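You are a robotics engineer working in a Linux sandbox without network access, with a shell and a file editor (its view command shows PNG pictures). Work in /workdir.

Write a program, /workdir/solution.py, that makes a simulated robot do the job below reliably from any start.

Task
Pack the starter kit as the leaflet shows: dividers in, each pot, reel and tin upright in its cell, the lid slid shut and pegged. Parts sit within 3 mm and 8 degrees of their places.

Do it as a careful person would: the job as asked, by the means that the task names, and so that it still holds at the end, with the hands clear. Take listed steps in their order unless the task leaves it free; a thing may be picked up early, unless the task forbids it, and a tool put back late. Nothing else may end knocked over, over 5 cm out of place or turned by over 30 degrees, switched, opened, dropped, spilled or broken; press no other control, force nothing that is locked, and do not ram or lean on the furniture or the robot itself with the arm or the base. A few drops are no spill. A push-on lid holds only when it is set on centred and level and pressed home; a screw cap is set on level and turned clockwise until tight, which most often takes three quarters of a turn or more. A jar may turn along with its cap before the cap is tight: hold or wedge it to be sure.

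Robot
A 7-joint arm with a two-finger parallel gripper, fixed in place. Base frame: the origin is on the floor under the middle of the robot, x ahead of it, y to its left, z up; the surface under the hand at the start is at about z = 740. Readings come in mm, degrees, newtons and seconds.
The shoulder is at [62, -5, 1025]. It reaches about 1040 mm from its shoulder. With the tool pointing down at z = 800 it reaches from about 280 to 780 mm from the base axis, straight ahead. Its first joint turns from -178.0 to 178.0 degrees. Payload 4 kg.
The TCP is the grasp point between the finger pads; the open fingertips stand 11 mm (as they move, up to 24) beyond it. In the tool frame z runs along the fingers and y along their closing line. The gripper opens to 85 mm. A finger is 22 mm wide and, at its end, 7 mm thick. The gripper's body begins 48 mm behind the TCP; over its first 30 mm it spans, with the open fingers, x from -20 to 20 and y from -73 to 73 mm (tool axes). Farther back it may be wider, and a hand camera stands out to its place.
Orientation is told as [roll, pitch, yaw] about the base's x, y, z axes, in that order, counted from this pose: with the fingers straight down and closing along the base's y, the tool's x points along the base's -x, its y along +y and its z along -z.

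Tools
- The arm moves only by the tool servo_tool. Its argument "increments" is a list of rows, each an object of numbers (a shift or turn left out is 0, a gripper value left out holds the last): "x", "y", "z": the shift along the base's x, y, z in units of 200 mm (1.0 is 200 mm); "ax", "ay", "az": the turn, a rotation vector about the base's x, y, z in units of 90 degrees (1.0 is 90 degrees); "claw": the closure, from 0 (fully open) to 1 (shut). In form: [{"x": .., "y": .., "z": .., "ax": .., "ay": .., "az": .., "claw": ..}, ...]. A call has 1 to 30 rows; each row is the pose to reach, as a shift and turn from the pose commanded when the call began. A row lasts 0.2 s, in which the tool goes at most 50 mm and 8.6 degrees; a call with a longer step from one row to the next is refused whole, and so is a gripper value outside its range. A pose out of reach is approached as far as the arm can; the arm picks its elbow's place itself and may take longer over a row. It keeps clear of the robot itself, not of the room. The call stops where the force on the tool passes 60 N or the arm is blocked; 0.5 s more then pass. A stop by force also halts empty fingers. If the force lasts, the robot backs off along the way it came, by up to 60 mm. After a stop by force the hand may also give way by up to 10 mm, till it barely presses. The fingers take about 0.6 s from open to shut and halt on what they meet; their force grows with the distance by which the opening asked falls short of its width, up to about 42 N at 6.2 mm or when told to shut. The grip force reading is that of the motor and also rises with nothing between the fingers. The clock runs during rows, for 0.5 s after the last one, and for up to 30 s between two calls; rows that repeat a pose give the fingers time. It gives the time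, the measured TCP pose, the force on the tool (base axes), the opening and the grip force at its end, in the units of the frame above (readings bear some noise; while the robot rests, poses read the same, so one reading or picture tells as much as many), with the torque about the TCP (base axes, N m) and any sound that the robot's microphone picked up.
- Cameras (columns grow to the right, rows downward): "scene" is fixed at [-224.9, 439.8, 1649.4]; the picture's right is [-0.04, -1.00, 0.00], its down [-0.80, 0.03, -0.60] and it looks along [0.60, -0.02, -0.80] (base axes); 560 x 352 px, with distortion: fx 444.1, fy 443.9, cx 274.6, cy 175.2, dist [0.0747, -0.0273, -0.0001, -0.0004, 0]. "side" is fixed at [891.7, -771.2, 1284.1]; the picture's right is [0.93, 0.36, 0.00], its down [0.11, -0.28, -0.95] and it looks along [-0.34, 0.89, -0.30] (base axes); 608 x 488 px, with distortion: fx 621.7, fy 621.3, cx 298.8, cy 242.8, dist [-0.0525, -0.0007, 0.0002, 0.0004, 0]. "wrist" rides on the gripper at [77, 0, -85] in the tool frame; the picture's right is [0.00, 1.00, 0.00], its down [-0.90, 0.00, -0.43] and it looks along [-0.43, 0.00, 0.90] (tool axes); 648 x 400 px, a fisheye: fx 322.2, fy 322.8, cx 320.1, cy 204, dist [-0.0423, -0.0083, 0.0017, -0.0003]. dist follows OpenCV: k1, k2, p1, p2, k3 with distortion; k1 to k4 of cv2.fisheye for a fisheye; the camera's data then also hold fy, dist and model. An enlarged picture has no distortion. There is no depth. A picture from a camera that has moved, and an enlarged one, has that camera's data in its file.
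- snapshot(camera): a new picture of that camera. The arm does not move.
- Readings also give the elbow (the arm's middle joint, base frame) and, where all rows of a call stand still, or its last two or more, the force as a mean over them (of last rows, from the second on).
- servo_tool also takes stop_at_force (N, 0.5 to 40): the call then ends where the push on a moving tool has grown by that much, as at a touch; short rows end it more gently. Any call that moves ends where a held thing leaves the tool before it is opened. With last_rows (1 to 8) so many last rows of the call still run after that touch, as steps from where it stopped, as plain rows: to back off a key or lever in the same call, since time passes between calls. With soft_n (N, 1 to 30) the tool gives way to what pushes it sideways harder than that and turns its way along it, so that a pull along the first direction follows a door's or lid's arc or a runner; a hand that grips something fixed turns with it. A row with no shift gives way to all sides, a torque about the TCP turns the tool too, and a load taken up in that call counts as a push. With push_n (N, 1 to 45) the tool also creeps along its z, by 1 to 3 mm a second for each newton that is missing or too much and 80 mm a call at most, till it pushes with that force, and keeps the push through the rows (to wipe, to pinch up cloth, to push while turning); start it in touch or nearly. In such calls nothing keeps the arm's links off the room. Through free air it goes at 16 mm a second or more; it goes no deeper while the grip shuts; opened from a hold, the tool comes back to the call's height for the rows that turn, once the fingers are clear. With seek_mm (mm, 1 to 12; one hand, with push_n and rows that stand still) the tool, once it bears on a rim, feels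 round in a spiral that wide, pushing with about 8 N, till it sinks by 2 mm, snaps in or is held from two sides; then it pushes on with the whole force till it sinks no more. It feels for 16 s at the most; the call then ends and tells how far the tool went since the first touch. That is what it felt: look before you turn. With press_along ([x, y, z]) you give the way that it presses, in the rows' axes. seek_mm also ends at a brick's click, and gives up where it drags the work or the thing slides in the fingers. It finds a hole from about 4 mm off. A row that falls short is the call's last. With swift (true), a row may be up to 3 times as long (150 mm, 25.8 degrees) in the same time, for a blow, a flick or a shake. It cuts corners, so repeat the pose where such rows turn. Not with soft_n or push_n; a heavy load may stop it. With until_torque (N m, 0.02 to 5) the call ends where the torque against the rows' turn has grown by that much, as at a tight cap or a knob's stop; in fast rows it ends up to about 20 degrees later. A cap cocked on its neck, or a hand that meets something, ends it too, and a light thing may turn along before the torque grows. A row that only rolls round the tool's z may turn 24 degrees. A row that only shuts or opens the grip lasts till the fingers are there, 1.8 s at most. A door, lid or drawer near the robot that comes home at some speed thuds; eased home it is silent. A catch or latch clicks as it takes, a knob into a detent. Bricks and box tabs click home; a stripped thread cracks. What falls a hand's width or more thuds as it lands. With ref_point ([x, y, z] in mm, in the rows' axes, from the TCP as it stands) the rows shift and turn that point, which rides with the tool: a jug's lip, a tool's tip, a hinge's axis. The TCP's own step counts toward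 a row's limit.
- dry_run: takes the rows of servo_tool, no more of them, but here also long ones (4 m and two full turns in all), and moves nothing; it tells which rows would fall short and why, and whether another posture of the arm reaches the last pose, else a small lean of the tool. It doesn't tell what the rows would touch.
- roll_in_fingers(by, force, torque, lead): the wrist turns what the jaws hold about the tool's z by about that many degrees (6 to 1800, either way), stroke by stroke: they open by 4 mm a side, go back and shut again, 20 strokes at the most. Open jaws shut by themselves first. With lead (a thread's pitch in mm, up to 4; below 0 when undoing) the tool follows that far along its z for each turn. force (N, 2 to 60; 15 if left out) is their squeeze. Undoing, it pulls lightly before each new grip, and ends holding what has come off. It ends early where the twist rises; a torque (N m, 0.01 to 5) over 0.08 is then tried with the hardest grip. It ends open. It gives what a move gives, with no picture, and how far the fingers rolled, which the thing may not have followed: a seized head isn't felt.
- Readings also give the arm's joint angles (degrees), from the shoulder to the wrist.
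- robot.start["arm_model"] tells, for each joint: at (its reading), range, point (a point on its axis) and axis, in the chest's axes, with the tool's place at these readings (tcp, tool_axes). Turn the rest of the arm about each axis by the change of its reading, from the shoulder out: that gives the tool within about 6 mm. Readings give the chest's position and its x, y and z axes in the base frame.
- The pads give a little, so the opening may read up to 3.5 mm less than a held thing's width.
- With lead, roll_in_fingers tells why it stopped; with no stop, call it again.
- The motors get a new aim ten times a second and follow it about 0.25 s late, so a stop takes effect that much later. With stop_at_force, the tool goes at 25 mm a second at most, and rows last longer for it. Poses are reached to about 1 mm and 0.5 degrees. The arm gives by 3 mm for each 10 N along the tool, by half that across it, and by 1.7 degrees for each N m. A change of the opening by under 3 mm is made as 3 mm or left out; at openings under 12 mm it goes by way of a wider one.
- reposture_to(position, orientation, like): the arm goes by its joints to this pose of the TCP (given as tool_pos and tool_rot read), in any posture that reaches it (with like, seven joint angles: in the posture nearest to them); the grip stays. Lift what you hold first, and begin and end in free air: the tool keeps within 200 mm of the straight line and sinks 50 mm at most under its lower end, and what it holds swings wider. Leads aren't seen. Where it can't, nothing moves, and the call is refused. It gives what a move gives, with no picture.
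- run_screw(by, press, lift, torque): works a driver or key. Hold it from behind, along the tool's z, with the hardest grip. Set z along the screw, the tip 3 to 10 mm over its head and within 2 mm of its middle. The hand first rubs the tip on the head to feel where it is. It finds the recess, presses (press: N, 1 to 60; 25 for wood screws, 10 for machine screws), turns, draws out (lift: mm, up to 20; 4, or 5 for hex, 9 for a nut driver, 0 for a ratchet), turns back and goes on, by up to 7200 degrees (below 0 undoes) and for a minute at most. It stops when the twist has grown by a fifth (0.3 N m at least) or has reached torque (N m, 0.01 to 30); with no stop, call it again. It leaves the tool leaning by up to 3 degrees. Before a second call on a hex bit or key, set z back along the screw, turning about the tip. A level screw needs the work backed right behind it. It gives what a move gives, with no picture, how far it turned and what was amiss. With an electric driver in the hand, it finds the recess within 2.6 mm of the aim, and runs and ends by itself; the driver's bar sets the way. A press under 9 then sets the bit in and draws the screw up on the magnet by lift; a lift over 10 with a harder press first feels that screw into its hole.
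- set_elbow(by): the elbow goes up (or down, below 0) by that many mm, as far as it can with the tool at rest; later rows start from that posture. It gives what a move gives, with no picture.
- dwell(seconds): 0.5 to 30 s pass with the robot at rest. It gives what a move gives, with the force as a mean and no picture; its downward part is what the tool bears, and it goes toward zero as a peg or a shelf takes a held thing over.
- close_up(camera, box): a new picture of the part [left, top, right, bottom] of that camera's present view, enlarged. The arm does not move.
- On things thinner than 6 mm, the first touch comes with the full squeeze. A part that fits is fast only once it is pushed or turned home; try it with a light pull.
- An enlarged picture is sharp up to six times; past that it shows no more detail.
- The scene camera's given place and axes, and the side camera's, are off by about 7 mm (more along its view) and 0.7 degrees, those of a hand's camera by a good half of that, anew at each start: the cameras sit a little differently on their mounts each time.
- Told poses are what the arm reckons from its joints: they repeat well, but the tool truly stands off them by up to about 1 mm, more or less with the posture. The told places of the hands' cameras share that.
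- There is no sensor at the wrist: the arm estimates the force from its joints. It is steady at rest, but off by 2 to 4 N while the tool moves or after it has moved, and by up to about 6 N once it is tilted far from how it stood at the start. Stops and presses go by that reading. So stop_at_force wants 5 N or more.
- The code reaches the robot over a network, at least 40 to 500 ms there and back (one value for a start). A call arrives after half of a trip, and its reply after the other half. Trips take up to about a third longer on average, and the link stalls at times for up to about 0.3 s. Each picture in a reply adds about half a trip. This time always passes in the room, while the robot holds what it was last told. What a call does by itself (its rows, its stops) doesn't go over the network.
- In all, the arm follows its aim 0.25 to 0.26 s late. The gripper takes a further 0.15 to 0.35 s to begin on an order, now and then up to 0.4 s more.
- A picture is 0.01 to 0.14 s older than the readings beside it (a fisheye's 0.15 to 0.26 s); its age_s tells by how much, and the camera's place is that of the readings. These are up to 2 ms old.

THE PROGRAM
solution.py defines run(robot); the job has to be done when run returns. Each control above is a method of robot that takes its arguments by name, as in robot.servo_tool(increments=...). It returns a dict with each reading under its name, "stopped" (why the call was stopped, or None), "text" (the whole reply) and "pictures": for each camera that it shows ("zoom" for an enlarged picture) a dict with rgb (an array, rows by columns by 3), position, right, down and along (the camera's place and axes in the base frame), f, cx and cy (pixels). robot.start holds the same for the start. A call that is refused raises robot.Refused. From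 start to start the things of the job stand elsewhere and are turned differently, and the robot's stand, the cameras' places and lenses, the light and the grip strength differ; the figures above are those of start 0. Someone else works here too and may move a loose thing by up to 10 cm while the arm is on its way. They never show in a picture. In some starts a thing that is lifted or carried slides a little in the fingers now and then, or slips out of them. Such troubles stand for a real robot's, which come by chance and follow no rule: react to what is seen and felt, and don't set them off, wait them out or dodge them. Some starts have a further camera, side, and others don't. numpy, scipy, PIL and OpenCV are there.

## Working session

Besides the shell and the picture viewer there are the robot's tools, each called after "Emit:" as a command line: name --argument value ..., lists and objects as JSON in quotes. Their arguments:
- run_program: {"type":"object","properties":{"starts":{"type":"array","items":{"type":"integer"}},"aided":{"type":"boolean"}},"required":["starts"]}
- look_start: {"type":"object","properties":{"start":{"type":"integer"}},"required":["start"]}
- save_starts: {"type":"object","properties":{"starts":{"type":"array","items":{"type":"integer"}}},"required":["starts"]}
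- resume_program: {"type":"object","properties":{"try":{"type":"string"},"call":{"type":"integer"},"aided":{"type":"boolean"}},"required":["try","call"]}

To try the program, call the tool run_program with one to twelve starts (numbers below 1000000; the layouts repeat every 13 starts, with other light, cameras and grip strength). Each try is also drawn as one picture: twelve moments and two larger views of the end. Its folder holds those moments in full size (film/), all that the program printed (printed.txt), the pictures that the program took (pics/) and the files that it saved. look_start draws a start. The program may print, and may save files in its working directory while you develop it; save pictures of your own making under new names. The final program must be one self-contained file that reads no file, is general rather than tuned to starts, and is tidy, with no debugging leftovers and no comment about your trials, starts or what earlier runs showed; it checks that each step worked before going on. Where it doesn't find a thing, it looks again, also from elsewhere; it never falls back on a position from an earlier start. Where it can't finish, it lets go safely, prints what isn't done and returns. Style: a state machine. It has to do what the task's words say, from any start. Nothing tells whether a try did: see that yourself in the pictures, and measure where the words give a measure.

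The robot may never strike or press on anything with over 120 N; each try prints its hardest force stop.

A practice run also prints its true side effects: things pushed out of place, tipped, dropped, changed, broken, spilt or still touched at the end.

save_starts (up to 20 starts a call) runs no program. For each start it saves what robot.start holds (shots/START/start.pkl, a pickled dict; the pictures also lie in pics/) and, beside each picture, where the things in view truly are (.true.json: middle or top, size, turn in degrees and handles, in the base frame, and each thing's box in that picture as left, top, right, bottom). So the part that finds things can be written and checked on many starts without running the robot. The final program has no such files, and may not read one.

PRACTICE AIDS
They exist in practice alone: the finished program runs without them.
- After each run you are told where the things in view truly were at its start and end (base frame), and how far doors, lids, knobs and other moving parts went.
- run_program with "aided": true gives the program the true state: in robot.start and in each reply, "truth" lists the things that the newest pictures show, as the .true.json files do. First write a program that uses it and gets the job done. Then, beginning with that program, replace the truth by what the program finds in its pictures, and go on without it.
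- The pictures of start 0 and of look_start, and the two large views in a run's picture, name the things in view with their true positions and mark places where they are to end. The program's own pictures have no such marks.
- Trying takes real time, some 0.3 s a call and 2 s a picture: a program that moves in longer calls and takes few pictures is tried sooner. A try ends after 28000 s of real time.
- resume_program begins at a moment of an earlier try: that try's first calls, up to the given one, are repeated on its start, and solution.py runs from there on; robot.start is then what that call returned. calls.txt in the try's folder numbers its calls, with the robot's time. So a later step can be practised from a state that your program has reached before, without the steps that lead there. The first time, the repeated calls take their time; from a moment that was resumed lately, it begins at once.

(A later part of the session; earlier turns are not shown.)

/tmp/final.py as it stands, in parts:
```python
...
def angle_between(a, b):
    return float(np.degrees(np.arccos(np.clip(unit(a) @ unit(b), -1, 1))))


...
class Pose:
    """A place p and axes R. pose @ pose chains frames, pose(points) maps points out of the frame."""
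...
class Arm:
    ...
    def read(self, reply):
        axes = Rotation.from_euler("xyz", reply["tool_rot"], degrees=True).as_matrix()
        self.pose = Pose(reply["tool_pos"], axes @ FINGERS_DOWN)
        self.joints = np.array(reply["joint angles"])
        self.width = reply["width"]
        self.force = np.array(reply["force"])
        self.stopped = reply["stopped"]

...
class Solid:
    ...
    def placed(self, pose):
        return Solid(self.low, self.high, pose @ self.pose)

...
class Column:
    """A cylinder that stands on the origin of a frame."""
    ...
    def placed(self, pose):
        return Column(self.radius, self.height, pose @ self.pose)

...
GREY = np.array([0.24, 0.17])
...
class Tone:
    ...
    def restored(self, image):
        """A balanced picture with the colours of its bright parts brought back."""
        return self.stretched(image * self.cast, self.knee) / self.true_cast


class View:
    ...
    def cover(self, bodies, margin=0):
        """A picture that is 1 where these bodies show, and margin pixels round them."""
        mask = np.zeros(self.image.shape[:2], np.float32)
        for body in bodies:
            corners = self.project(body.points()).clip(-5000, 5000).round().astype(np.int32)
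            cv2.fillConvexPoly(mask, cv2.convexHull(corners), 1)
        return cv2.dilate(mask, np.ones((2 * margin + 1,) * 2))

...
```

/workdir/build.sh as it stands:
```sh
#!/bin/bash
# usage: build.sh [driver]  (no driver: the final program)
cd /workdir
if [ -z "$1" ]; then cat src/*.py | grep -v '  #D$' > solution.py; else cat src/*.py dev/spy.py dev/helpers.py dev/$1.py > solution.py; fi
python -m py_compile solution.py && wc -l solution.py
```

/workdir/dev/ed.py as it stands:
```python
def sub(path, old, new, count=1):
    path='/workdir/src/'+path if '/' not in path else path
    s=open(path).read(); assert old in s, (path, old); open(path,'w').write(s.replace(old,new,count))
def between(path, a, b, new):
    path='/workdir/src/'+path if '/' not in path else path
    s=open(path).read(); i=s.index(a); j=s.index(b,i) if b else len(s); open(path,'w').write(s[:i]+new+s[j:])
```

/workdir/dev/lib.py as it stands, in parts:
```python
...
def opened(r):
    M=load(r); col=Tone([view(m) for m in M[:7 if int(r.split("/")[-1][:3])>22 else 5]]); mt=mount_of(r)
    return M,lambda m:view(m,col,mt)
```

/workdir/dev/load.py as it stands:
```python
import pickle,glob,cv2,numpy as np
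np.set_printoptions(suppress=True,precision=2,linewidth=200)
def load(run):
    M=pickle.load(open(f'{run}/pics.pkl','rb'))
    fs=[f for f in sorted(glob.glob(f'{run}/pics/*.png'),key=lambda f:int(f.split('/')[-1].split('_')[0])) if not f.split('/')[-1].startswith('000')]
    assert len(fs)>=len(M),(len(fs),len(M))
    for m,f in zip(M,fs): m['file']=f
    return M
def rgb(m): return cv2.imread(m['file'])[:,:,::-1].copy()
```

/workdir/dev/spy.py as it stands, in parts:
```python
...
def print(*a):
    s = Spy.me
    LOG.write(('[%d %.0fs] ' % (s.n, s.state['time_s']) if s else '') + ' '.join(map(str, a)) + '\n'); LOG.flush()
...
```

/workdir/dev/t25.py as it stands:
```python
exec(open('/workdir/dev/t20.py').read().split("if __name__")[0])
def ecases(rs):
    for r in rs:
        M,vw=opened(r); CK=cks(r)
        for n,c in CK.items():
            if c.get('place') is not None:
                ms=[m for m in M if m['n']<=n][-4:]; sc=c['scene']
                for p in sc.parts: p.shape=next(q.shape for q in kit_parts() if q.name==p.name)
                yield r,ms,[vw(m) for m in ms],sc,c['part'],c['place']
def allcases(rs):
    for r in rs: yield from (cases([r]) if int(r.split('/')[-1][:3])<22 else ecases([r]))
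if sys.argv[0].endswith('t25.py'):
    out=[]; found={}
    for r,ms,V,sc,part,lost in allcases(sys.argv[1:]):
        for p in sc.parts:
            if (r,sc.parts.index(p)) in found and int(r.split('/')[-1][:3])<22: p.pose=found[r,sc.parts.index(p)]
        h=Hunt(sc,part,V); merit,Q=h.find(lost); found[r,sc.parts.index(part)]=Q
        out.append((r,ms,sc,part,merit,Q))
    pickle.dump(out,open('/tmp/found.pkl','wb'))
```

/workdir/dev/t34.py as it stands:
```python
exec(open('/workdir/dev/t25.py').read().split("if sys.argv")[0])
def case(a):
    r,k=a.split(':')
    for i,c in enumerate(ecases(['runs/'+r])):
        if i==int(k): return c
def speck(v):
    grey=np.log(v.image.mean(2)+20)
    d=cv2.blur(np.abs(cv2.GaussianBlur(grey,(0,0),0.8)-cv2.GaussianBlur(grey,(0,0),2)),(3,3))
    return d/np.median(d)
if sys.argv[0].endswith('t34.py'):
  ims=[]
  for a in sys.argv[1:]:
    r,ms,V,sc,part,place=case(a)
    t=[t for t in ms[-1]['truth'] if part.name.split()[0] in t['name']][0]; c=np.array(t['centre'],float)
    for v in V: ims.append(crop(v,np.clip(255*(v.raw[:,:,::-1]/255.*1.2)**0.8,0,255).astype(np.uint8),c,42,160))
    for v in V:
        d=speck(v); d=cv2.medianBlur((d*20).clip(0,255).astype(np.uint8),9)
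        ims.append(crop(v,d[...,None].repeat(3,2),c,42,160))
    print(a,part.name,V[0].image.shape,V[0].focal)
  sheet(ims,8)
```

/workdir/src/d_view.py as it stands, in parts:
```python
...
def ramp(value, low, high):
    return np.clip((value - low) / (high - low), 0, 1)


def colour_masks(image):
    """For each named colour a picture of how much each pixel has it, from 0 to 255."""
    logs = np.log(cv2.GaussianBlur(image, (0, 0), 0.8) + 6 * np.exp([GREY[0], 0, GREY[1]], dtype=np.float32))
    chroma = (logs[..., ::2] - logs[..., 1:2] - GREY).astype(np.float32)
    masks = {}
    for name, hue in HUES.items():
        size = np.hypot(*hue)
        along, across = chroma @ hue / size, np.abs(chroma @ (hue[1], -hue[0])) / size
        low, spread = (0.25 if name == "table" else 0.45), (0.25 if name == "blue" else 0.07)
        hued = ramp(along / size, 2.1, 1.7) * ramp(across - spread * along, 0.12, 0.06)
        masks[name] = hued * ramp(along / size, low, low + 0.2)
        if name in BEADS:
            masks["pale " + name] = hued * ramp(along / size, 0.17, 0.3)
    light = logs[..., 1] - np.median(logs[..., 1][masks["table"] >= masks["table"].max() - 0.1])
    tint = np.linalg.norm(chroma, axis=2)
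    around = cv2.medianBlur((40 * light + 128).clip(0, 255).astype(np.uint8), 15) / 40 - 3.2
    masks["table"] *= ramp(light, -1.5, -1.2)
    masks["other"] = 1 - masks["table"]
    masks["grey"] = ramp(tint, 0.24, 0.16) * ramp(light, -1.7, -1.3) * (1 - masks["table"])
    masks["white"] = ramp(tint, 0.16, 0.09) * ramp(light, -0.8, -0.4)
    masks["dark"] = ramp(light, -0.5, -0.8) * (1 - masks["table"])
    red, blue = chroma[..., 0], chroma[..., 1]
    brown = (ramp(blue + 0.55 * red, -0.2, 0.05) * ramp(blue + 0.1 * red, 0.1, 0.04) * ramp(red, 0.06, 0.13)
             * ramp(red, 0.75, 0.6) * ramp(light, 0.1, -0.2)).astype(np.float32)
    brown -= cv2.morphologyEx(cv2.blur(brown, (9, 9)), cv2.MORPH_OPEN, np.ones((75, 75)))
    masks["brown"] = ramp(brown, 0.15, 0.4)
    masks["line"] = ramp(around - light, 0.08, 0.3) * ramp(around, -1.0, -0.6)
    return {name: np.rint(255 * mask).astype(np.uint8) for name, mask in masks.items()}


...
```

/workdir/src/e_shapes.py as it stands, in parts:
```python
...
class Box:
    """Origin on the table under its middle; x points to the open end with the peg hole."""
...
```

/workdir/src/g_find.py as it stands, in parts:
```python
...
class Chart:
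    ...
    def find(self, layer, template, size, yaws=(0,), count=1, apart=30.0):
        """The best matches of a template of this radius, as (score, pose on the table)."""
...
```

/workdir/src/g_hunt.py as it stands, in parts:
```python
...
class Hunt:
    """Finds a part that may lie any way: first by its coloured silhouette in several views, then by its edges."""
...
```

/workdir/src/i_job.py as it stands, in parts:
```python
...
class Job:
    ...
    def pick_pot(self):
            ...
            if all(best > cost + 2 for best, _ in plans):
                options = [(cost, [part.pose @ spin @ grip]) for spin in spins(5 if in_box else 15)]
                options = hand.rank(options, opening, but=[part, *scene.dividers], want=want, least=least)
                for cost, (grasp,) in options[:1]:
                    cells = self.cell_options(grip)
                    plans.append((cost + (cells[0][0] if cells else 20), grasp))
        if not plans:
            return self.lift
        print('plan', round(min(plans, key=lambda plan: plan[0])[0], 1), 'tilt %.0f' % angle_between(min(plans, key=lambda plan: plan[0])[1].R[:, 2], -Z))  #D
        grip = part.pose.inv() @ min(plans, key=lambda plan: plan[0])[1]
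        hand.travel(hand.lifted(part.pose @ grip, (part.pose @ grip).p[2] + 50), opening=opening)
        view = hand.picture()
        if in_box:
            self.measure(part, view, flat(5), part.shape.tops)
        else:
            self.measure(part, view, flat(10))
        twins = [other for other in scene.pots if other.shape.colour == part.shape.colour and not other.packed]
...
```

```bash
cd /workdir && for i in $(seq 56); do pgrep -f t32.py >/dev/null || break; sleep 10; done; cut -c1-125 /tmp/t32.out; ps aux | grep t32 | head -5; free -m
```

```text
037_start315:0 purple m 1.17 box tilt  90 true  90 [ 2. -0.  0.] 9s sh 0.79 col 0.25 seen 4.0
037_start315:1 purple m 1.13 box tilt  90 true  90 [ 2. -1.  0.] 10s sh 0.77 col 0.24 seen 3.9
037_start315:2 purple m 1.16 box tilt  90 true  90 [ 2. -0.  0.] 9s sh 0.79 col 0.25 seen 3.9
037_start315:3 purple m 1.13 box tilt  90 true  90 [ 2. -1.  0.] 7s sh 0.78 col 0.23 seen 3.9
037_start315:4 purple m 1.13 box tilt  90 true  90 [ 2. -1.  0.] 7s sh 0.77 col 0.24 seen 3.9
037_start315:5 purple m 1.09 box tilt  90 true  90 [2. 0. 0.] 8s sh 0.72 col 0.25 seen 4.0
037_start315:6 purple m 1.14 box tilt  90 true  90 [ 2. -1.  0.] 7s sh 0.77 col 0.25 seen 3.9
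037_start315:7 purple m 1.08 box tilt  90 true  90 [ 2. -1.  0.] 7s sh 0.72 col 0.24 seen 3.8
037_start315:8 purple m 1.12 box tilt  90 true  90 [ 2. -0.  0.] 8s sh 0.75 col 0.25 seen 4.0
037_start315:9 purple m 1.07 box tilt  90 true  90 [ 1. -0.  0.] 9s sh 0.70 col 0.25 seen 4.0
037_start315:10 purple m 1.14 box tilt  90 true  90 [ 2. -0.  0.] 10s sh 0.77 col 0.24 seen 3.9
037_start315:11 purple m 1.10 box tilt  90 true  90 [ 2. -0.  0.] 8s sh 0.74 col 0.24 seen 4.0
037_start316:0 pink p m 1.26 box tilt  90 true  90 [-1. -0.  0.] 7s sh 0.86 col 0.28 seen 3.9
037_start316:1 pink p m 1.27 box tilt  90 true  90 [-0. -1.  0.] 7s sh 0.87 col 0.28 seen 3.8
037_start316:2 pink p m 1.24     tilt   0 true   0 [-0.  0.  0.] 6s sh 0.73 col 0.39 seen 4.0
037_start317:0 clasp  m 1.20     tilt 179 true 180 [-0.  0. -4.] 7s sh 0.71 col 0.49 seen 4.0
037_start317:1 white  m 0.98 box tilt  90 true  90 [1. 1. 0.] 5s sh 0.73 col 0.13 seen 4.0
037_start317:2 white  m 1.46     tilt   0 true   0 [-0.  0.  0.] 4s sh 0.82 col 0.53 seen 4.0
037_start318:0 short  m 1.49     tilt  82 true  84 [ 0.  1. -0.] 5s sh 0.92 col 0.57 seen 4.0
037_start318:1 short  m 1.59     tilt  90 true  90 [-0.  1.  0.] 4s sh 0.93 col 0.54 seen 4.0
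037_start318:2 green  m 1.03 box tilt 180 true 180 [-0.  0.  0.] 8s sh 0.72 col 0.19 seen 3.4
037_start318:3 green  m 0.89     tilt 180 true 180 [-0.  0.  0.] 6s sh 0.68 col 0.10 seen 4.0
037_start318:4 green  m 0.87     tilt 180 true 180 [-1.  1.  0.] 9s sh 0.59 col 0.16 seen 3.7
037_start318:5 red po m 1.07 box tilt  90 true  90 [0. 0. 0.] 6s sh 0.71 col 0.24 seen 4.0
037_start318:6 red po m 1.26 box tilt  90 true  90 [-1. -0.  0.] 8s sh 0.90 col 0.24 seen 3.8
037_start318:7 red po m 1.17 box tilt  90 true  90 [-1.  0.  0.] 10s sh 0.80 col 0.25 seen 4.0
037_start318:8 red po m 1.23     tilt   0 true   0 [-0.  1.  0.] 3s sh 0.73 col 0.39 seen 4.0
038_start319:0 short  m 1.38     tilt  89 true  90 [-1.  0.  0.] 4s sh 0.87 col 0.51 seen 3.7
038_start319:1 purple m 1.16 box tilt  90 true  90 [-0. -1.  0.] 7s sh 0.73 col 0.31 seen 3.6
038_start319:2 purple m 1.07 box tilt  90 true  90 [-0. -1.  0.] 6s sh 0.67 col 0.27 seen 3.8
038_start319:3 purple m 1.22     tilt   0 true   0 [-1.  0.  0.] 4s sh 0.72 col 0.37 seen 4.0
038_start319:4 yellow m 0.85     tilt  90 true  90 [-2.  1.  0.] 5s sh 0.60 col 0.13 seen 4.0
038_start319:5 yellow m 1.18     tilt   0 true   0 [-1. -0.  0.] 4s sh 0.72 col 0.34 seen 4.0
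038_start319:6 yellow m 1.09 box tilt   0 true   0 [-1.  0.  0.] 6s sh 0.81 col 0.16 seen 3.6
038_start320:0 purple m 1.42     tilt   0 true   0 [1. 0. 0.] 4s sh 0.90 col 0.40 seen 4.0
038_start320:1 yellow m 0.69 box tilt  90 true  90 [-1. -1.  0.] 6s sh 0.72 col 0.05 seen 4.0
038_start320:2 yellow m 0.57 box tilt   0 true  90 [ 1. -4.  1.] 6s sh 0.56 col 0.05 seen 4.0
038_start320:3 yellow m 0.52 box tilt   0 true  90 [ 1. -4.  1.] 6s sh 0.54 col 0.05 seen 4.0
038_start320:4 yellow m 0.78 box tilt  90 true  90 [-1. -1.  0.] 6s sh 0.77 col 0.06 seen 4.0
038_start320:5 yellow m 0.94     tilt  90 true  90 [-1.  2.  0.] 5s sh 0.59 col 0.22 seen 4.0
038_start320:6 yellow m 1.22     tilt   0 true   0 [ 1. -0.  0.] 4s sh 0.70 col 0.39 seen 4.0
038_start320:7 clasp  m 1.24     tilt  90 true  90 [-2.  1.  0.] 4s sh 0.53 col 0.59 seen 4.0
038_start320:8 clasp  m 1.17     tilt   0 true   0 [-0.  1.  1.] 5s sh 0.49 col 0.56 seen 4.0
038_start320:9 clasp  m 1.39     tilt   0 true   0 [-0.  1.  1.] 5s sh 0.74 col 0.53 seen 4.0
038_start320:10 clasp  m 1.11     tilt   0 true   0 [0. 0. 1.] 5s sh 0.42 col 0.57 seen 4.0
038_start320:11 clasp  m 1.32     tilt   0 true   0 [-0.  1.  1.] 5s sh 0.69 col 0.51 seen 4.0
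038_start320:12 clasp  m 1.13     tilt   0 true   0 [0. 0. 1.] 5s sh 0.44 col 0.57 seen 4.0
038_start320:13 clasp  m 1.40     tilt   0 true   0 [-0.  0.  1.] 5s sh 0.74 col 0.54 seen 4.0
038_start320:14 clasp  m 1.18     tilt   0 true   0 [0. 0. 1.] 5s sh 0.49 col 0.57 seen 4.0
038_start320:15 clasp  m 1.39     tilt   0 true   0 [-0.  0.  1.] 5s sh 0.75 col 0.53 seen 4.0
038_start320:16 clasp  m 1.16     tilt   0 true   0 [0. 0. 1.] 5s sh 0.46 col 0.58 seen 4.0
038_start320:17 clasp  m 1.39     tilt   0 true   0 [-0.  1.  1.] 5s sh 0.74 col 0.53 seen 4.0
038_start320:18 clasp  m 1.14     tilt   0 true   0 [0. 0. 1.] 5s sh 0.45 col 0.57 seen 4.0
038_start320:19 clasp  m 1.40     tilt   0 true   0 [-0.  1.  1.] 5s sh 0.75 col 0.54 seen 4.0
038_start320:20 clasp  m 1.18     tilt   0 true   0 [0. 0. 1.] 5s sh 0.49 col 0.57 seen 4.0
038_start320:21 clasp  m 1.35     tilt   0 true   0 [-0.  1.  1.] 7s sh 0.70 col 0.52 seen 4.0
038_start320:22 clasp  m 1.15     tilt   0 true   0 [0. 0. 1.] 8s sh 0.46 col 0.57 seen 4.0
038_start320:23 clasp  m 1.36     tilt   0 true   0 [-0.  1.  1.] 8s sh 0.71 col 0.53 seen 4.0
038_start320:24 clasp  m 1.16     tilt   0 true   0 [0. 1. 1.] 8s sh 0.48 col 0.56 seen 4.0
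038_start320:25 clasp  m 1.32     tilt   0 true   0 [-0.  1.  1.] 8s sh 0.69 col 0.51 seen 4.0
038_start320:26 clasp  m 1.15     tilt   3 true   0 [-0.  1. -0.] 8s sh 0.59 col 0.56 seen 4.0
038_start320:27 clasp  m 1.34     tilt   0 true   0 [-0.  1.  1.] 8s sh 0.70 col 0.52 seen 4.0
038_start320:28 clasp  m 1.14     tilt   0 true   0 [1. 1. 1.] 7s sh 0.45 col 0.57 seen 4.0
038_start320:29 clasp  m 1.44     tilt   0 true   0 [0. 0. 1.] 7s sh 0.78 col 0.55 seen 4.0
038_start321:0 green  m 1.19 box tilt  90 true  90 [ 0. -0.  0.] 7s sh 0.81 col 0.26 seen 4.0
038_start321:1 green  m 1.12 box tilt  90 true  90 [ 1. -2.  0.] 8s sh 0.78 col 0.22 seen 4.0
038_start321:2 green  m 1.21     tilt   0 true   0 [-0. -2.  0.] 4s sh 0.74 col 0.36 seen 4.0
038_start321:3 red po m 1.06     tilt 180 true 180 [ 0. -1.  0.] 5s sh 0.68 col 0.26 seen 4.0
038_start321:4 red po m 1.32     tilt   0 true   0 [ 1. -1.  0.] 5s sh 0.81 col 0.39 seen 4.0
038_start322:0 clasp  m 1.28     tilt  90 true  90 [1. 1. 0.] 5s sh 0.61 col 0.55 seen 4.0
038_start322:1 clasp  m 1.29     tilt  90 true  90 [-0.  1.  0.] 5s sh 0.62 col 0.56 seen 4.0
038_start322:2 clasp  m 1.27     tilt  90 true  90 [-0.  1.  0.] 6s sh 0.60 col 0.55 seen 4.0
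038_start322:3 clasp  m 1.27     tilt  90 true  90 [-0.  1.  0.] 6s sh 0.60 col 0.55 seen 4.0
038_start322:4 clasp  m 0.30     tilt 116 true  90 [-509.   50.   59.] 6s sh 0.07 col 0.24 seen 4.0
038_start322:5 clasp  m 1.28     tilt  90 true  90 [-0.  1.  0.] 6s sh 0.61 col 0.55 seen 4.0
038_start322:6 clasp  m 0.43     tilt  90 true  90 [-496.   90.    0.] 6s sh 0.17 col 0.14 seen 4.0
038_start322:7 clasp  m 1.27     tilt  90 true  90 [-0.  1.  0.] 6s sh 0.60 col 0.55 seen 4.0
038_start322:8 clasp  m 1.26     tilt  90 true  90 [-0.  1.  0.] 8s sh 0.58 col 0.55 seen 4.0
038_start322:9 clasp  m 0.53     tilt  90 true  90 [-563.   28.    0.] 9s sh 0.23 col 0.17 seen 4.0
038_start322:10 clasp  m 1.29     tilt  90 true  90 [-0.  1.  0.] 8s sh 0.61 col 0.56 seen 4.0
038_start322:11 clasp  m 0.42     tilt  90 true  90 [-550.   36.    0.] 10s sh 0.12 col 0.18 seen 4.0
038_start322:12 clasp  m 0.30     tilt  90 true  90 [-520.   62.    0.] 9s sh 0.07 col 0.11 seen 4.0
038_start322:13 clasp  m 1.27     tilt  90 true  90 [-0.  1.  0.] 8s sh 0.60 col 0.55 seen 4.0
038_start322:14 clasp  m 1.25     tilt  90 true  90 [0. 1. 0.] 9s sh 0.59 col 0.55 seen 4.0
038_start322:15 clasp  m 1.29     tilt  90 true  90 [-0.  1.  0.] 9s sh 0.62 col 0.56 seen 4.0
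038_start322:16 clasp  m 0.41     tilt  90 true  90 [-548.   40.    0.] 9s sh 0.11 col 0.18 seen 4.0
038_start322:17 clasp  m 1.28     tilt  90 true  90 [-0.  1.  0.] 9s sh 0.61 col 0.55 seen 4.0
039_start323:0 lid    m 1.49     tilt   0 true   0 [-1.  1.  0.] 7s sh 0.83 col 0.54 seen 4.0
039_start323:1 peg    m 1.00     tilt  90 true  91 [0. 0. 0.] 13s sh 0.55 col 0.33 seen 3.8
039_start323:2 peg    m 1.13     tilt  90 true  91 [-2.  1.  0.] 15s sh 0.55 col 0.46 seen 4.0
039_start324:0 lid    m 1.50     tilt   0 true   0 [ 1. -0.  0.] 8s sh 0.85 col 0.53 seen 4.0
039_start324:1 peg    m 0.60 box tilt  90 true  91 [  1.  15. -50.] 10s sh 0.50 col 0.08 seen 1.2
039_start324:2 peg    m 0.57 box tilt  21 true  91 [ -3.  22. -47.] 9s sh 0.44 col 0.14 seen 1.2
039_start324:3 peg    m 0.53 box tilt   0 true  91 [ 22.   4. -43.] 12s sh 0.47 col 0.11 seen 0.8
039_start324:4 peg    m 0.65 box tilt  90 true  91 [-0. -0.  0.] 10s sh 0.57 col 0.07 seen 3.0
039_start324:5 peg    m 0.81 box tilt  90 true  91 [-0. -1.  0.] 6s sh 0.56 col 0.13 seen 4.0
039_start324:6 peg    m 0.36 box tilt  90 true  91 [ 37.  -1. -53.] 10s sh 0.55 col 0.02 seen 1.1
039_start324:7 peg    m 0.49 box tilt  90 true  91 [-0. -1.  0.] 7s sh 0.57 col 0.03 seen 3.0
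039_start324:8 peg    m 0.82 box tilt  90 true  91 [-1. -0.  0.] 10s sh 0.59 col 0.12 seen 4.0
039_start324:9 peg    m 0.48 box tilt  90 true  91 [-80.  96. -52.] 9s sh 0.56 col 0.06 seen 0.9
039_start324:10 peg    m 0.45 box tilt  90 true  91 [-0. -0.  0.] 13s sh 0.58 col 0.02 seen 3.0
039_start325:0 short  m 0.95     tilt  90 true   0 [-159.   33.  -17.] 6s sh 0.51 col 0.32 seen 3.3
039_start325:1 short  m 0.79     tilt  90 true   0 [-252.  123.  -17.] 5s sh 0.28 col 0.39 seen 4.0
039_start325:2 short  m 0.72     tilt 129 true   0 [  -6. -117.  -11.] 4s sh 0.51 col 0.21 seen 3.1
039_start325:3 short  m 0.87     tilt  90 true   0 [-252.  123.  -17.] 5s sh 0.35 col 0.40 seen 4.0
039_start325:4 short  m 1.17     tilt   1 true   0 [ 1.  1. -1.] 5s sh 0.88 col 0.29 seen 4.0
039_start325:5 short  m 0.92     tilt  90 true   0 [-96. -31. -17.] 5s sh 0.48 col 0.32 seen 3.2
039_start325:6 short  m 0.82     tilt  90 true   0 [-284.   72.  -17.] 5s sh 0.31 col 0.39 seen 3.9
039_start325:7 short  m 0.71     tilt  90 true   0 [-218.   88.   -6.] 4s sh 0.25 col 0.40 seen 4.0
039_start325:8 short  m 0.92     tilt  90 true   0 [-97. -30. -17.] 4s sh 0.48 col 0.32 seen 3.2
039_start325:9 short  m 0.79     tilt  90 true   0 [-295.   88.  -17.] 4s sh 0.28 col 0.39 seen 4.0
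039_start325:10 short  m 0.74     tilt   0 true   0 [-292.   43.   -5.] 4s sh 0.24 col 0.38 seen 4.0
039_start325:11 short  m 0.98     tilt  53 true   0 [ 96. 170.  -3.] 4s sh 0.68 col 0.29 seen 3.0
039_start325:12 short  m 0.85     tilt  90 true   0 [-85. -42. -17.] 3s sh 0.49 col 0.24 seen 3.7
039_start325:13 short  m 1.14     tilt  90 true   0 [ 97. 175. -12.] 4s sh 0.69 col 0.39 seen 4.0
039_start325:14 short  m 0.88     tilt  90 true   0 [-85. -42. -17.] 5s sh 0.47 col 0.29 seen 3.7
039_start325:15 short  m 0.85     tilt  90 true   0 [-169.   43.  -16.] 7s sh 0.48 col 0.31 seen 3.2
039_start325:16 short  m 1.26     tilt   0 true   0 [ 0.  1. -0.] 6s sh 0.94 col 0.31 seen 4.0
039_start325:17 short  m 1.20     tilt   1 true   0 [ 1.  1. -0.] 6s sh 0.89 col 0.31 seen 4.0
039_start325:18 short  m 0.85     tilt  90 true   0 [-140.   14.  -16.] 7s sh 0.47 col 0.31 seen 3.4
039_start325:19 short  m 0.76     tilt  82 true   0 [-256.  129.  -19.] 6s sh 0.44 col 0.32 seen 3.8
039_start325:20 short  m 0.76     tilt  90 true   0 [-315.   86.  -17.] 7s sh 0.28 col 0.37 seen 3.8
039_start325:21 short  m 0.81     tilt  90 true   0 [-145.   18.  -17.] 6s sh 0.36 col 0.33 seen 3.5
039_start325:22 short  m 0.74     tilt  90 true   0 [-247.   59.   44.] 4s sh 0.37 col 0.31 seen 3.9
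039_start325:23 short  m 0.89     tilt  90 true   0 [-252.  119.  -17.] 4s sh 0.37 col 0.40 seen 4.0
039_start325:24 short  m 1.01     tilt  90 true   0 [105. 162. -18.] 4s sh 0.72 col 0.23 seen 2.8
039_start325:25 short  m 0.77     tilt  90 true   0 [-264.  136.  -17.] 4s sh 0.26 col 0.39 seen 4.0
039_start325:26 short  m 0.82     tilt  90 true   0 [   4. -130.  -17.] 4s sh 0.51 col 0.19 seen 3.0
039_start325:27 short  m 0.90     tilt  90 true   0 [-163.   36.  -17.] 4s sh 0.49 col 0.29 seen 3.0
039_start325:28 short  m 0.86     tilt  90 true   0 [-91. -35. -16.] 4s sh 0.48 col 0.32 seen 3.3
039_start325:29 short  m 0.83     tilt  68 true   0 [-274.  148.  -16.] 4s sh 0.46 col 0.37 seen 4.0
039_start325:30 short  m 0.74     tilt  90 true   0 [  -9. -118.  -17.] 4s sh 0.42 col 0.20 seen 3.0
039_start325:31 short  m 0.70     tilt   0 true   0 [-267.   95.   -5.] 4s sh 0.18 col 0.40 seen 4.0
039_start325:32 short  m 1.31     tilt   0 true   0 [-1. -0. -1.] 4s sh 0.91 col 0.35 seen 3.8
039_start325:33 short  m 0.81     tilt  90 true   0 [-82. -45. -17.] 5s sh 0.37 col 0.32 seen 3.4
039_start325:34 short  m 0.87     tilt  90 true   0 [-344.  -56.  -34.] 4s sh 0.42 col 0.33 seen 3.6
039_start325:35 short  m 0.76     tilt  90 true   0 [-331.  -64.  -34.] 4s sh 0.39 col 0.25 seen 4.0
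039_start325:36 short  m 0.79     tilt  90 true   0 [-81. -46. -17.] 5s sh 0.34 col 0.33 seen 3.4
039_start325:37 short  m 0.75     tilt  90 true   0 [-322.  142.  -17.] 6s sh 0.23 col 0.40 seen 4.0
039_start325:38 short  m 1.04     tilt  90 true   0 [106. 179. -18.] 5s sh 0.69 col 0.29 seen 3.7
039_start325:39 short  m 1.10     tilt  90 true   0 [105. 179. -18.] 6s sh 0.76 col 0.28 seen 3.6
039_start325:40 short  m 1.13     tilt  90 true   0 [106. 178. -20.] 6s sh 0.70 col 0.38 seen 4.0
039_start325:41 short  m 0.85     tilt  89 true   0 [-317.  -77.  -36.] 6s sh 0.47 col 0.38 seen 4.0
039_start325:42 short  m 0.84     tilt  90 true   0 [  -1. -126.  -17.] 6s sh 0.50 col 0.23 seen 3.0
039_start325:43 short  m 0.72     tilt 129 true   0 [ -15. -109.  -11.] 6s sh 0.53 col 0.20 seen 3.0
039_start325:44 short  m 0.82     tilt  90 true   0 [-161.   34.  -17.] 5s sh 0.39 col 0.32 seen 3.4
039_start325:45 short  m 0.93     tilt  90 true   0 [-319.  -76.  -34.] 6s sh 0.44 col 0.37 seen 4.0
039_start325:46 short  m 0.71     tilt 123 true   0 [ -11. -114.  -13.] 6s sh 0.49 col 0.22 seen 3.1
039_start325:47 short  m 0.77     tilt  90 true   0 [-210.   81.  -17.] 6s sh 0.38 col 0.26 seen 3.8
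039_start325:48 short  m 0.89     tilt  90 true   0 [-83. -44. -17.] 5s sh 0.45 col 0.32 seen 3.3
039_start325:49 short  m 0.72     tilt 130 true   0 [ -10. -113.  -11.] 5s sh 0.49 col 0.23 seen 3.2
039_start325:50 short  m 0.88     tilt  90 true   0 [-241.  112.  -17.] 5s sh 0.38 col 0.38 seen 4.0
039_start325:51 short  m 1.00     tilt  90 true   0 [-63. -64. -17.] 5s sh 0.48 col 0.40 seen 4.0
039_start325:52 short  m 0.94     tilt  90 true   0 [-247.  119.  -17.] 5s sh 0.44 col 0.39 seen 4.0
039_start325:53 short  m 0.78     tilt  90 true   0 [-147.   21.   -4.] 5s sh 0.34 col 0.37 seen 3.8
039_start325:54 short  m 0.78     tilt  90 true   0 [ -17. -110.  -17.] 5s sh 0.42 col 0.24 seen 3.0
039_start325:55 short  m 0.83     tilt  90 true   0 [-81. -46. -17.] 6s sh 0.38 col 0.33 seen 3.4
039_start325:56 short  m 0.71     tilt  90 true   0 [-303.  113.  -17.] 6s sh 0.22 col 0.36 seen 4.0
039_start325:57 yellow m 0.86     tilt  90 true   0 [575. 100.  -1.] 10s sh 0.61 col 0.13 seen 4.0
039_start325:58 yellow m 0.03     tilt  90 true   0 [149. -90. 108.] 10s sh 0.28 col -0.03 seen 0.4
039_start325:59 short  m 1.11     tilt  90 true   0 [125. 189. -15.] 6s sh 0.68 col 0.37 seen 4.0
039_start325:60 short  m 0.74     tilt  90 true   0 [-600.  204.  -34.] 4s sh 0.27 col 0.41 seen 4.0
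039_start325:61 short  m 1.04     tilt  90 true   0 [124. 190. -12.] 4s sh 0.61 col 0.37 seen 4.0
039_start325:62 short  m 0.89     tilt  90 true   0 [-168.   41.  -17.] 4s sh 0.46 col 0.37 seen 3.9
039_start325:63 short  m 0.85     tilt  90 true   0 [-160.   34.  -17.] 4s sh 0.42 col 0.31 seen 3.3
039_start325:64 short  m 0.82     tilt  90 true   0 [-81. -46. -17.] 5s sh 0.37 col 0.33 seen 3.4
039_start325:65 short  m 1.19     tilt   2 true   0 [ 1.  1. -0.] 4s sh 0.89 col 0.30 seen 4.0
039_start326:0 clasp  m 1.29     tilt   0 true   0 [-1.  1.  1.] 10s sh 0.63 col 0.53 seen 4.0
039_start326:1 clasp  m 1.38     tilt   0 true   0 [1. 0. 1.] 12s sh 0.70 col 0.56 seen 4.0
039_start326:2 white  m 1.47     tilt   0 true   0 [-0.  0.  0.] 4s sh 0.85 col 0.51 seen 4.0
039_start326:3 lid    m 1.46     tilt   0 true   0 [1. 1. 0.] 5s sh 0.81 col 0.53 seen 4.0
039_start326:4 peg    m 1.20     tilt  90 true  91 [-0.  1.  0.] 11s sh 0.64 col 0.44 seen 4.0
039_start326:5 peg    m 1.12     tilt  90 true  91 [-1.  1.  0.] 7s sh 0.63 col 0.37 seen 3.5
039_start326:6 peg    m 1.13     tilt  80 true  91 [-0.  1.  1.] 12s sh 0.68 col 0.45 seen 4.0
agent     3104  0.0  0.0   4320  2680 ?        S    10:38   0:00 grep t32
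               total        used        free      shared  buff/cache   available
Mem:            3984         355        3301          13         571        3629
Swap:              0           0           0
```

```bash
cd /workdir && grep -h "examined" runs/038_start320/log.txt | sed -n 2,6p | cut -c1-120; grep -h "examined" runs/039_start324/log.txt | cut -c1-120; cat dev/t37.py; grep -n "def allcases" -A22 dev/t25.py
```

```text
[219 526s] examined [416.7 396.7 760. ] merit 1.12 at [412.3 395.8 767. ] tilt 90 box | err [-0.7 -1.2  0. ] true tilt 9
[244 596s] examined [412.3 395.8 760. ] merit 1.25 at [413.7 396.9 767. ] tilt 90 box | err [-0.3 -1.1  0. ] true tilt 9
[259 643s] examined [413.7 396.9 760. ] merit 1.12 at [413.7 397.2 767. ] tilt 90 box | err [-0.3 -0.8  0. ] true tilt 9
[274 689s] examined [413.7 397.2 760. ] merit 1.16 at [412.4 397.5 767. ] tilt 90 box | err [-0.6 -1.5  0. ] true tilt 9
[331 832s] examined [315.9 602.8 760. ] merit 1.05 at [314.1 597.5 759. ] tilt 90  | err [-0.9  1.5  0. ] true tilt 90
[271 536s] examined [398.6 559.9 760. ] merit 1.46 at [390.8 564.4 752. ] tilt 0  | err [ 0.8 -0.6  0. ] true tilt 0
[352 706s] examined [542.9 339.7 760. ] merit 0.67 at [580.2 320.6 756.9] tilt 180 box | err [  9.2  14.6 -47.1] true ti
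[377 776s] examined [580.2 320.6 760. ] merit 0.82 at [570.7 305.7 804. ] tilt 90 box | err [-0.3 -0.3  0. ] true tilt 9
[388 824s] examined [471.6 388.3 760. ] merit 0.61 at [591.1 314.5 751.9] tilt 37 box | err [ 20.1   8.5 -52.1] true til
[399 860s] examined [427.6 325.8 760. ] merit 0.74 at [571.  305.5 804. ] tilt 90 box | err [ 0.  -0.5  0. ] true tilt 9
[414 912s] examined [569.8 314.7 760. ] merit 0.85 at [556.6 302.1 804. ] tilt 90 box | err [-0.4 -0.9  0. ] true tilt 9
[425 951s] examined [471.5 388.3 760. ] merit 0.53 at [563.2 330.  749.3] tilt 90 box | err [  6.2  27.  -54.7] true til
[435 984s] examined [427.  325.2 760. ] merit 0.56 at [557.  301.6 804. ] tilt 90 box | err [-0.  -1.4  0. ] true tilt 9
[449 1025s] examined [555. 311. 760.] merit 0.86 at [561.1 300.6 804. ] tilt 90 box | err [-0.9 -0.4  0. ] true tilt 91
[460 1068s] examined [472.6 389.3 760. ] merit 0.47 at [608.2 300.1 765.4] tilt 90 box | err [ 46.2  -0.9 -38.6] true ti
[471 1105s] examined [422.9 322.  760. ] merit 0.51 at [561.8 300.6 804. ] tilt 90 box | err [-0.2 -0.4  0. ] true tilt 
exec(open('/workdir/dev/t34.py').read().split("if sys.argv[0].endswith('t34")[0])
ims=[]
for a in sys.argv[1:]:
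    r,ms,V,sc,part,place=case(a); h=Hunt(sc,part,V)
    nm={'peg':'locking','lid':'sliding'}.get(part.name,part.name.split()[0])
    t=min([t for t in ms[-1]['truth'] if nm in t['name']],key=lambda t:np.linalg.norm(place-t['centre'])); c=np.array(t['centre'],float)
    size=130 if nm=='sliding' else 42
    for v in V: ims.append(crop(v,np.clip(255*(v.raw[:,:,::-1]/255.*1.1)**0.9,0,255).astype(np.uint8),c,size,160))
    for v,g in zip(V,h.gains): ims.append(crop(v,np.clip((g+0.4)*255,0,255).astype(np.uint8)[...,None].repeat(3,2),c,size,160))
sheet(ims,8)
10:def allcases(rs):
11-    for r in rs: yield from (cases([r]) if int(r.split('/')[-1][:3])<22 else ecases([r]))
12-if sys.argv[0].endswith('t25.py'):
13-    out=[]; found={}
14-    for r,ms,V,sc,part,lost in allcases(sys.argv[1:]):
15-        for p in sc.parts:
16-            if (r,sc.parts.index(p)) in found and int(r.split('/')[-1][:3])<22: p.pose=found[r,sc.parts.index(p)]
17-        h=Hunt(sc,part,V); merit,Q=h.find(lost); found[r,sc.parts.index(part)]=Q
18-        out.append((r,ms,sc,part,merit,Q))
19-    pickle.dump(out,open('/tmp/found.pkl','wb'))
```

```bash
cd /workdir && python dev/t37.py 038_start320:1 038_start320:2 039_start324:4 039_start324:5; python - <<'EOF'
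exec(open('/workdir/dev/lib.py').read())
for r in ('runs/038_start320','runs/039_start324'):
    M,vw=opened(r); print(vars(vw(M[0]).tone))
EOF
```

```text
{'knee': 335, 'cast': array([0.82, 1.  , 0.78], dtype=float32), 'true_cast': array([0.78, 1.  , 0.74], dtype=float32)}
{'knee': 325, 'cast': array([0.77, 1.  , 0.87], dtype=float32), 'true_cast': array([0.73, 1.  , 0.84], dtype=float32)}
```

View /workdir/v/m.png

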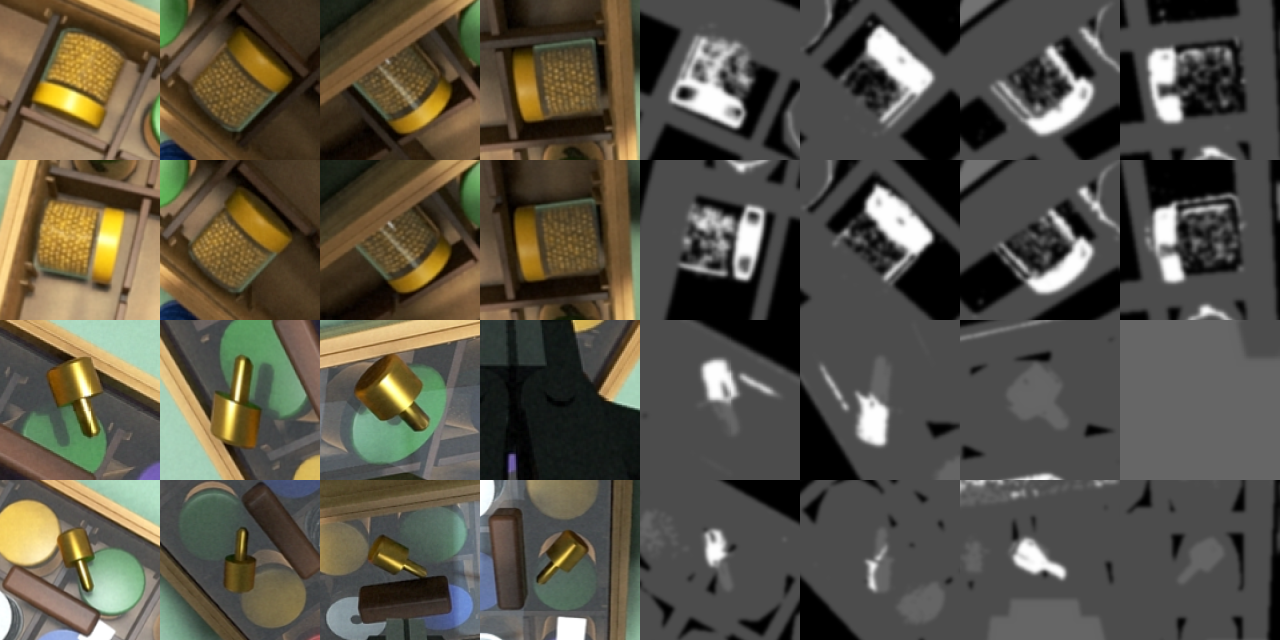

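```bash
cd /workdir && cat > dev/t44.py <<'EOF'
exec(open('/workdir/dev/t34.py').read().split("if sys.argv[0].endswith('t34")[0])
def chroma(v):
    im=v.tone.restored(v.image); logs=np.log(cv2.GaussianBlur(im,(0,0),1.5)+6*np.exp([GREY[0],0,GREY[1]],dtype=np.float32))
    return logs[...,::2]-logs[...,1:2]-GREY
for a in sys.argv[1:]:
    r,ms,V,sc,part,place=case(a); h=Hunt(sc,part,V); m,Q=h.find(place)
    B=[];F=[];C=[]
    for v in V:
        c=chroma(v)
        body=v.cover([Column(15,20,Q@Pose(5*Z))])>0; whole=v.cover([Column(21,42,Q)])>0; hid=v.cover(h.solids+v.fingers,3)>0
        floor=(v.cover([Box.OUTSIDE.placed(sc.box)])>0)&~hid&~whole
        B.append(c[body&~hid]); F.append(c[floor])
    f=lambda X:np.percentile(np.vstack(X),[10,50,90],axis=0).T.round(2).tolist() if len(np.vstack(X)) else None
    print(a,part.name,'m %.2f'%m,'tilt %.0f'%angle_between(Q.R[:,2],Z),'beads',f(B),'floor',f(F))
EOF
python dev/t44.py 038_start320:1 038_start320:4 038_start320:5 038_start319:4 038_start319:1 037_start316:0 037_start318:6 038_start321:0 2>&1 | grep -v likeness; grep -l "examined" runs/0[23]*/log.txt | xargs grep -A1 "== examine yellow" | grep examined | cut -c1-130 | head -20
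```

```text
038_start320:1 yellow pot m 0.69 tilt 90 beads [[0.2, 0.27, 0.34], [-0.92, -0.54, -0.36]] floor [[0.13, 0.22, 0.29], [-0.31, -0.17, -0.12]]
038_start320:4 yellow pot m 0.78 tilt 90 beads [[0.19, 0.26, 0.32], [-0.92, -0.54, -0.34]] floor [[0.16, 0.24, 0.3], [-0.38, -0.22, -0.13]]
038_start320:5 yellow pot m 0.94 tilt 90 beads [[0.19, 0.28, 0.33], [-0.89, -0.64, -0.46]] floor [[0.28, 0.3, 0.33], [-0.36, -0.31, -0.26]]
038_start319:4 yellow pot m 0.85 tilt 90 beads [[0.21, 0.32, 0.36], [-0.84, -0.68, -0.45]] floor None
038_start319:1 purple pot m 1.16 tilt 90 beads [[0.13, 0.19, 0.26], [0.3, 0.47, 0.59]] floor [[0.21, 0.28, 0.32], [-0.28, -0.19, -0.12]]
037_start316:0 pink pot m 1.26 tilt 90 beads [[0.23, 0.48, 0.84], [0.03, 0.17, 0.29]] floor [[-0.22, 0.18, 0.26], [-0.22, -0.16, -0.13]]
037_start318:6 red pot m 1.26 tilt 90 beads [[0.36, 0.55, 0.83], [-0.13, 0.01, 0.04]] floor [[0.2, 0.26, 0.3], [-0.26, -0.18, -0.13]]
038_start321:0 green pot m 1.19 tilt 90 beads [[-0.41, -0.25, -0.13], [-0.46, -0.29, -0.19]] floor [[0.19, 0.25, 0.29], [-0.26, -0.17, -0.12]]
runs/034_start309/log.txt-[171 346s] examined [350.2 341.  760. ] merit 1.19 at [310.2 371.3 760. ] tilt 0  | err [-0.8 -0.7  0. ]
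runs/034_start312/log.txt-[203 452s] examined [283.7 489.8 760. ] merit 1.42 at [250.6 474.  760. ] tilt 0  | err [-0.4  0.   0. ]
```

```bash
cd /workdir && cat > /tmp/e5.py <<'EOF'
exec(open('/workdir/dev/ed.py').read())
sub('d_view.py','''    brown = (ramp(blue + 0.55''','''    masks["pale yellow"] = ramp(blue, -0.35, -0.47) * ramp(red, -0.1, 0) * ramp(red, 0.55, 0.45)
    brown = (ramp(blue + 0.55''')
EOF
python /tmp/e5.py; timeout 500 python dev/t32.py 038_start320:1,2,3,4 038_start319:6 | grep -v likeness | cut -c1-110; timeout 400 python dev/t36.py 2>&1 | tail -15 | cut -c1-150
```

```text
038_start320:1 yellow m 1.11 box tilt  90 true  90 [-1. -1.  0.] 10s sh 0.73 col 0.27 seen 4.0
038_start320:2 yellow m 1.26 box tilt  90 true  90 [-0. -1.  0.] 13s sh 0.87 col 0.27 seen 4.0
038_start320:3 yellow m 1.15 box tilt  90 true  90 [-0. -1.  0.] 13s sh 0.78 col 0.24 seen 4.0
038_start320:4 yellow m 1.13 box tilt  90 true  90 [-1. -1.  0.] 13s sh 0.77 col 0.24 seen 4.0
038_start319:6 yellow m 1.37 box tilt   0 true   0 [-1.  0.  0.] 10s sh 0.81 col 0.44 seen 3.5
```

```bash
cd /workdir && cut -c1-200 dev/t36.py
```

```text
import os; os.environ['OMP_NUM_THREADS']='1'; os.environ['OPENBLAS_NUM_THREADS']='1'
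exec(open('/workdir/dev/t34.py').read().split("if sys.argv[0].endswith('t34")[0])
import multiprocessing as mp
cv2.setNumThreads(0)
RP=np.array([direction(a) for a in range(0,360,10)])
def one(a):
    r,ms,V,sc,part,place=case(a)
    t=[t for t in ms[-1]['truth'] if part.name.split()[0] in t['name']][0]
    h=Hunt(sc,part,V); merit,Q=h.find(place); c=Q(part.shape.centre); H=part.shape.height
    top=Q(H/2*Z)+H/2*Z
    if part.shape.is_tin:
        pts=np.vstack([top+rr*RP for rr in (2,4,6,8,10,12)])
        s='line '+' '.join('%.2f'%amount([v],'line',pts,h.solids) for v in V)
    else:
        col=part.shape.colour
        s=' '.join('%.2f'%amount(V,col,top+rr*RP,h.solids) for rr in (12,16,17,17.5,18,18.5,19))+' | side '+' '.join('%.2f'%amount(V,col,top+19*RP-dz*Z,h.solids+[Column(18.5,H,Pose(top-H*Z))]) for dz 
    return '%-16s %-6s m %.2f tilt %3.0f true %3d e%.1f %s'%(a,part.name[:6],merit,angle_between(Q.R[:,2],Z),t['tilt'],np.linalg.norm(c-t['centre']),s)
A=[]
for a in sys.argv[1:]:
    r,ks=a.split(':'); A+=[r+':'+k for k in ks.split(',')]
with mp.Pool(2) as p: print('\n'.join(p.map(one,A,1)))
```

```bash
cd /workdir && ./build.sh drive && rm -rf /tmp/src_041 && cp -r src /tmp/src_041
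```

```text
2642 solution.py
```

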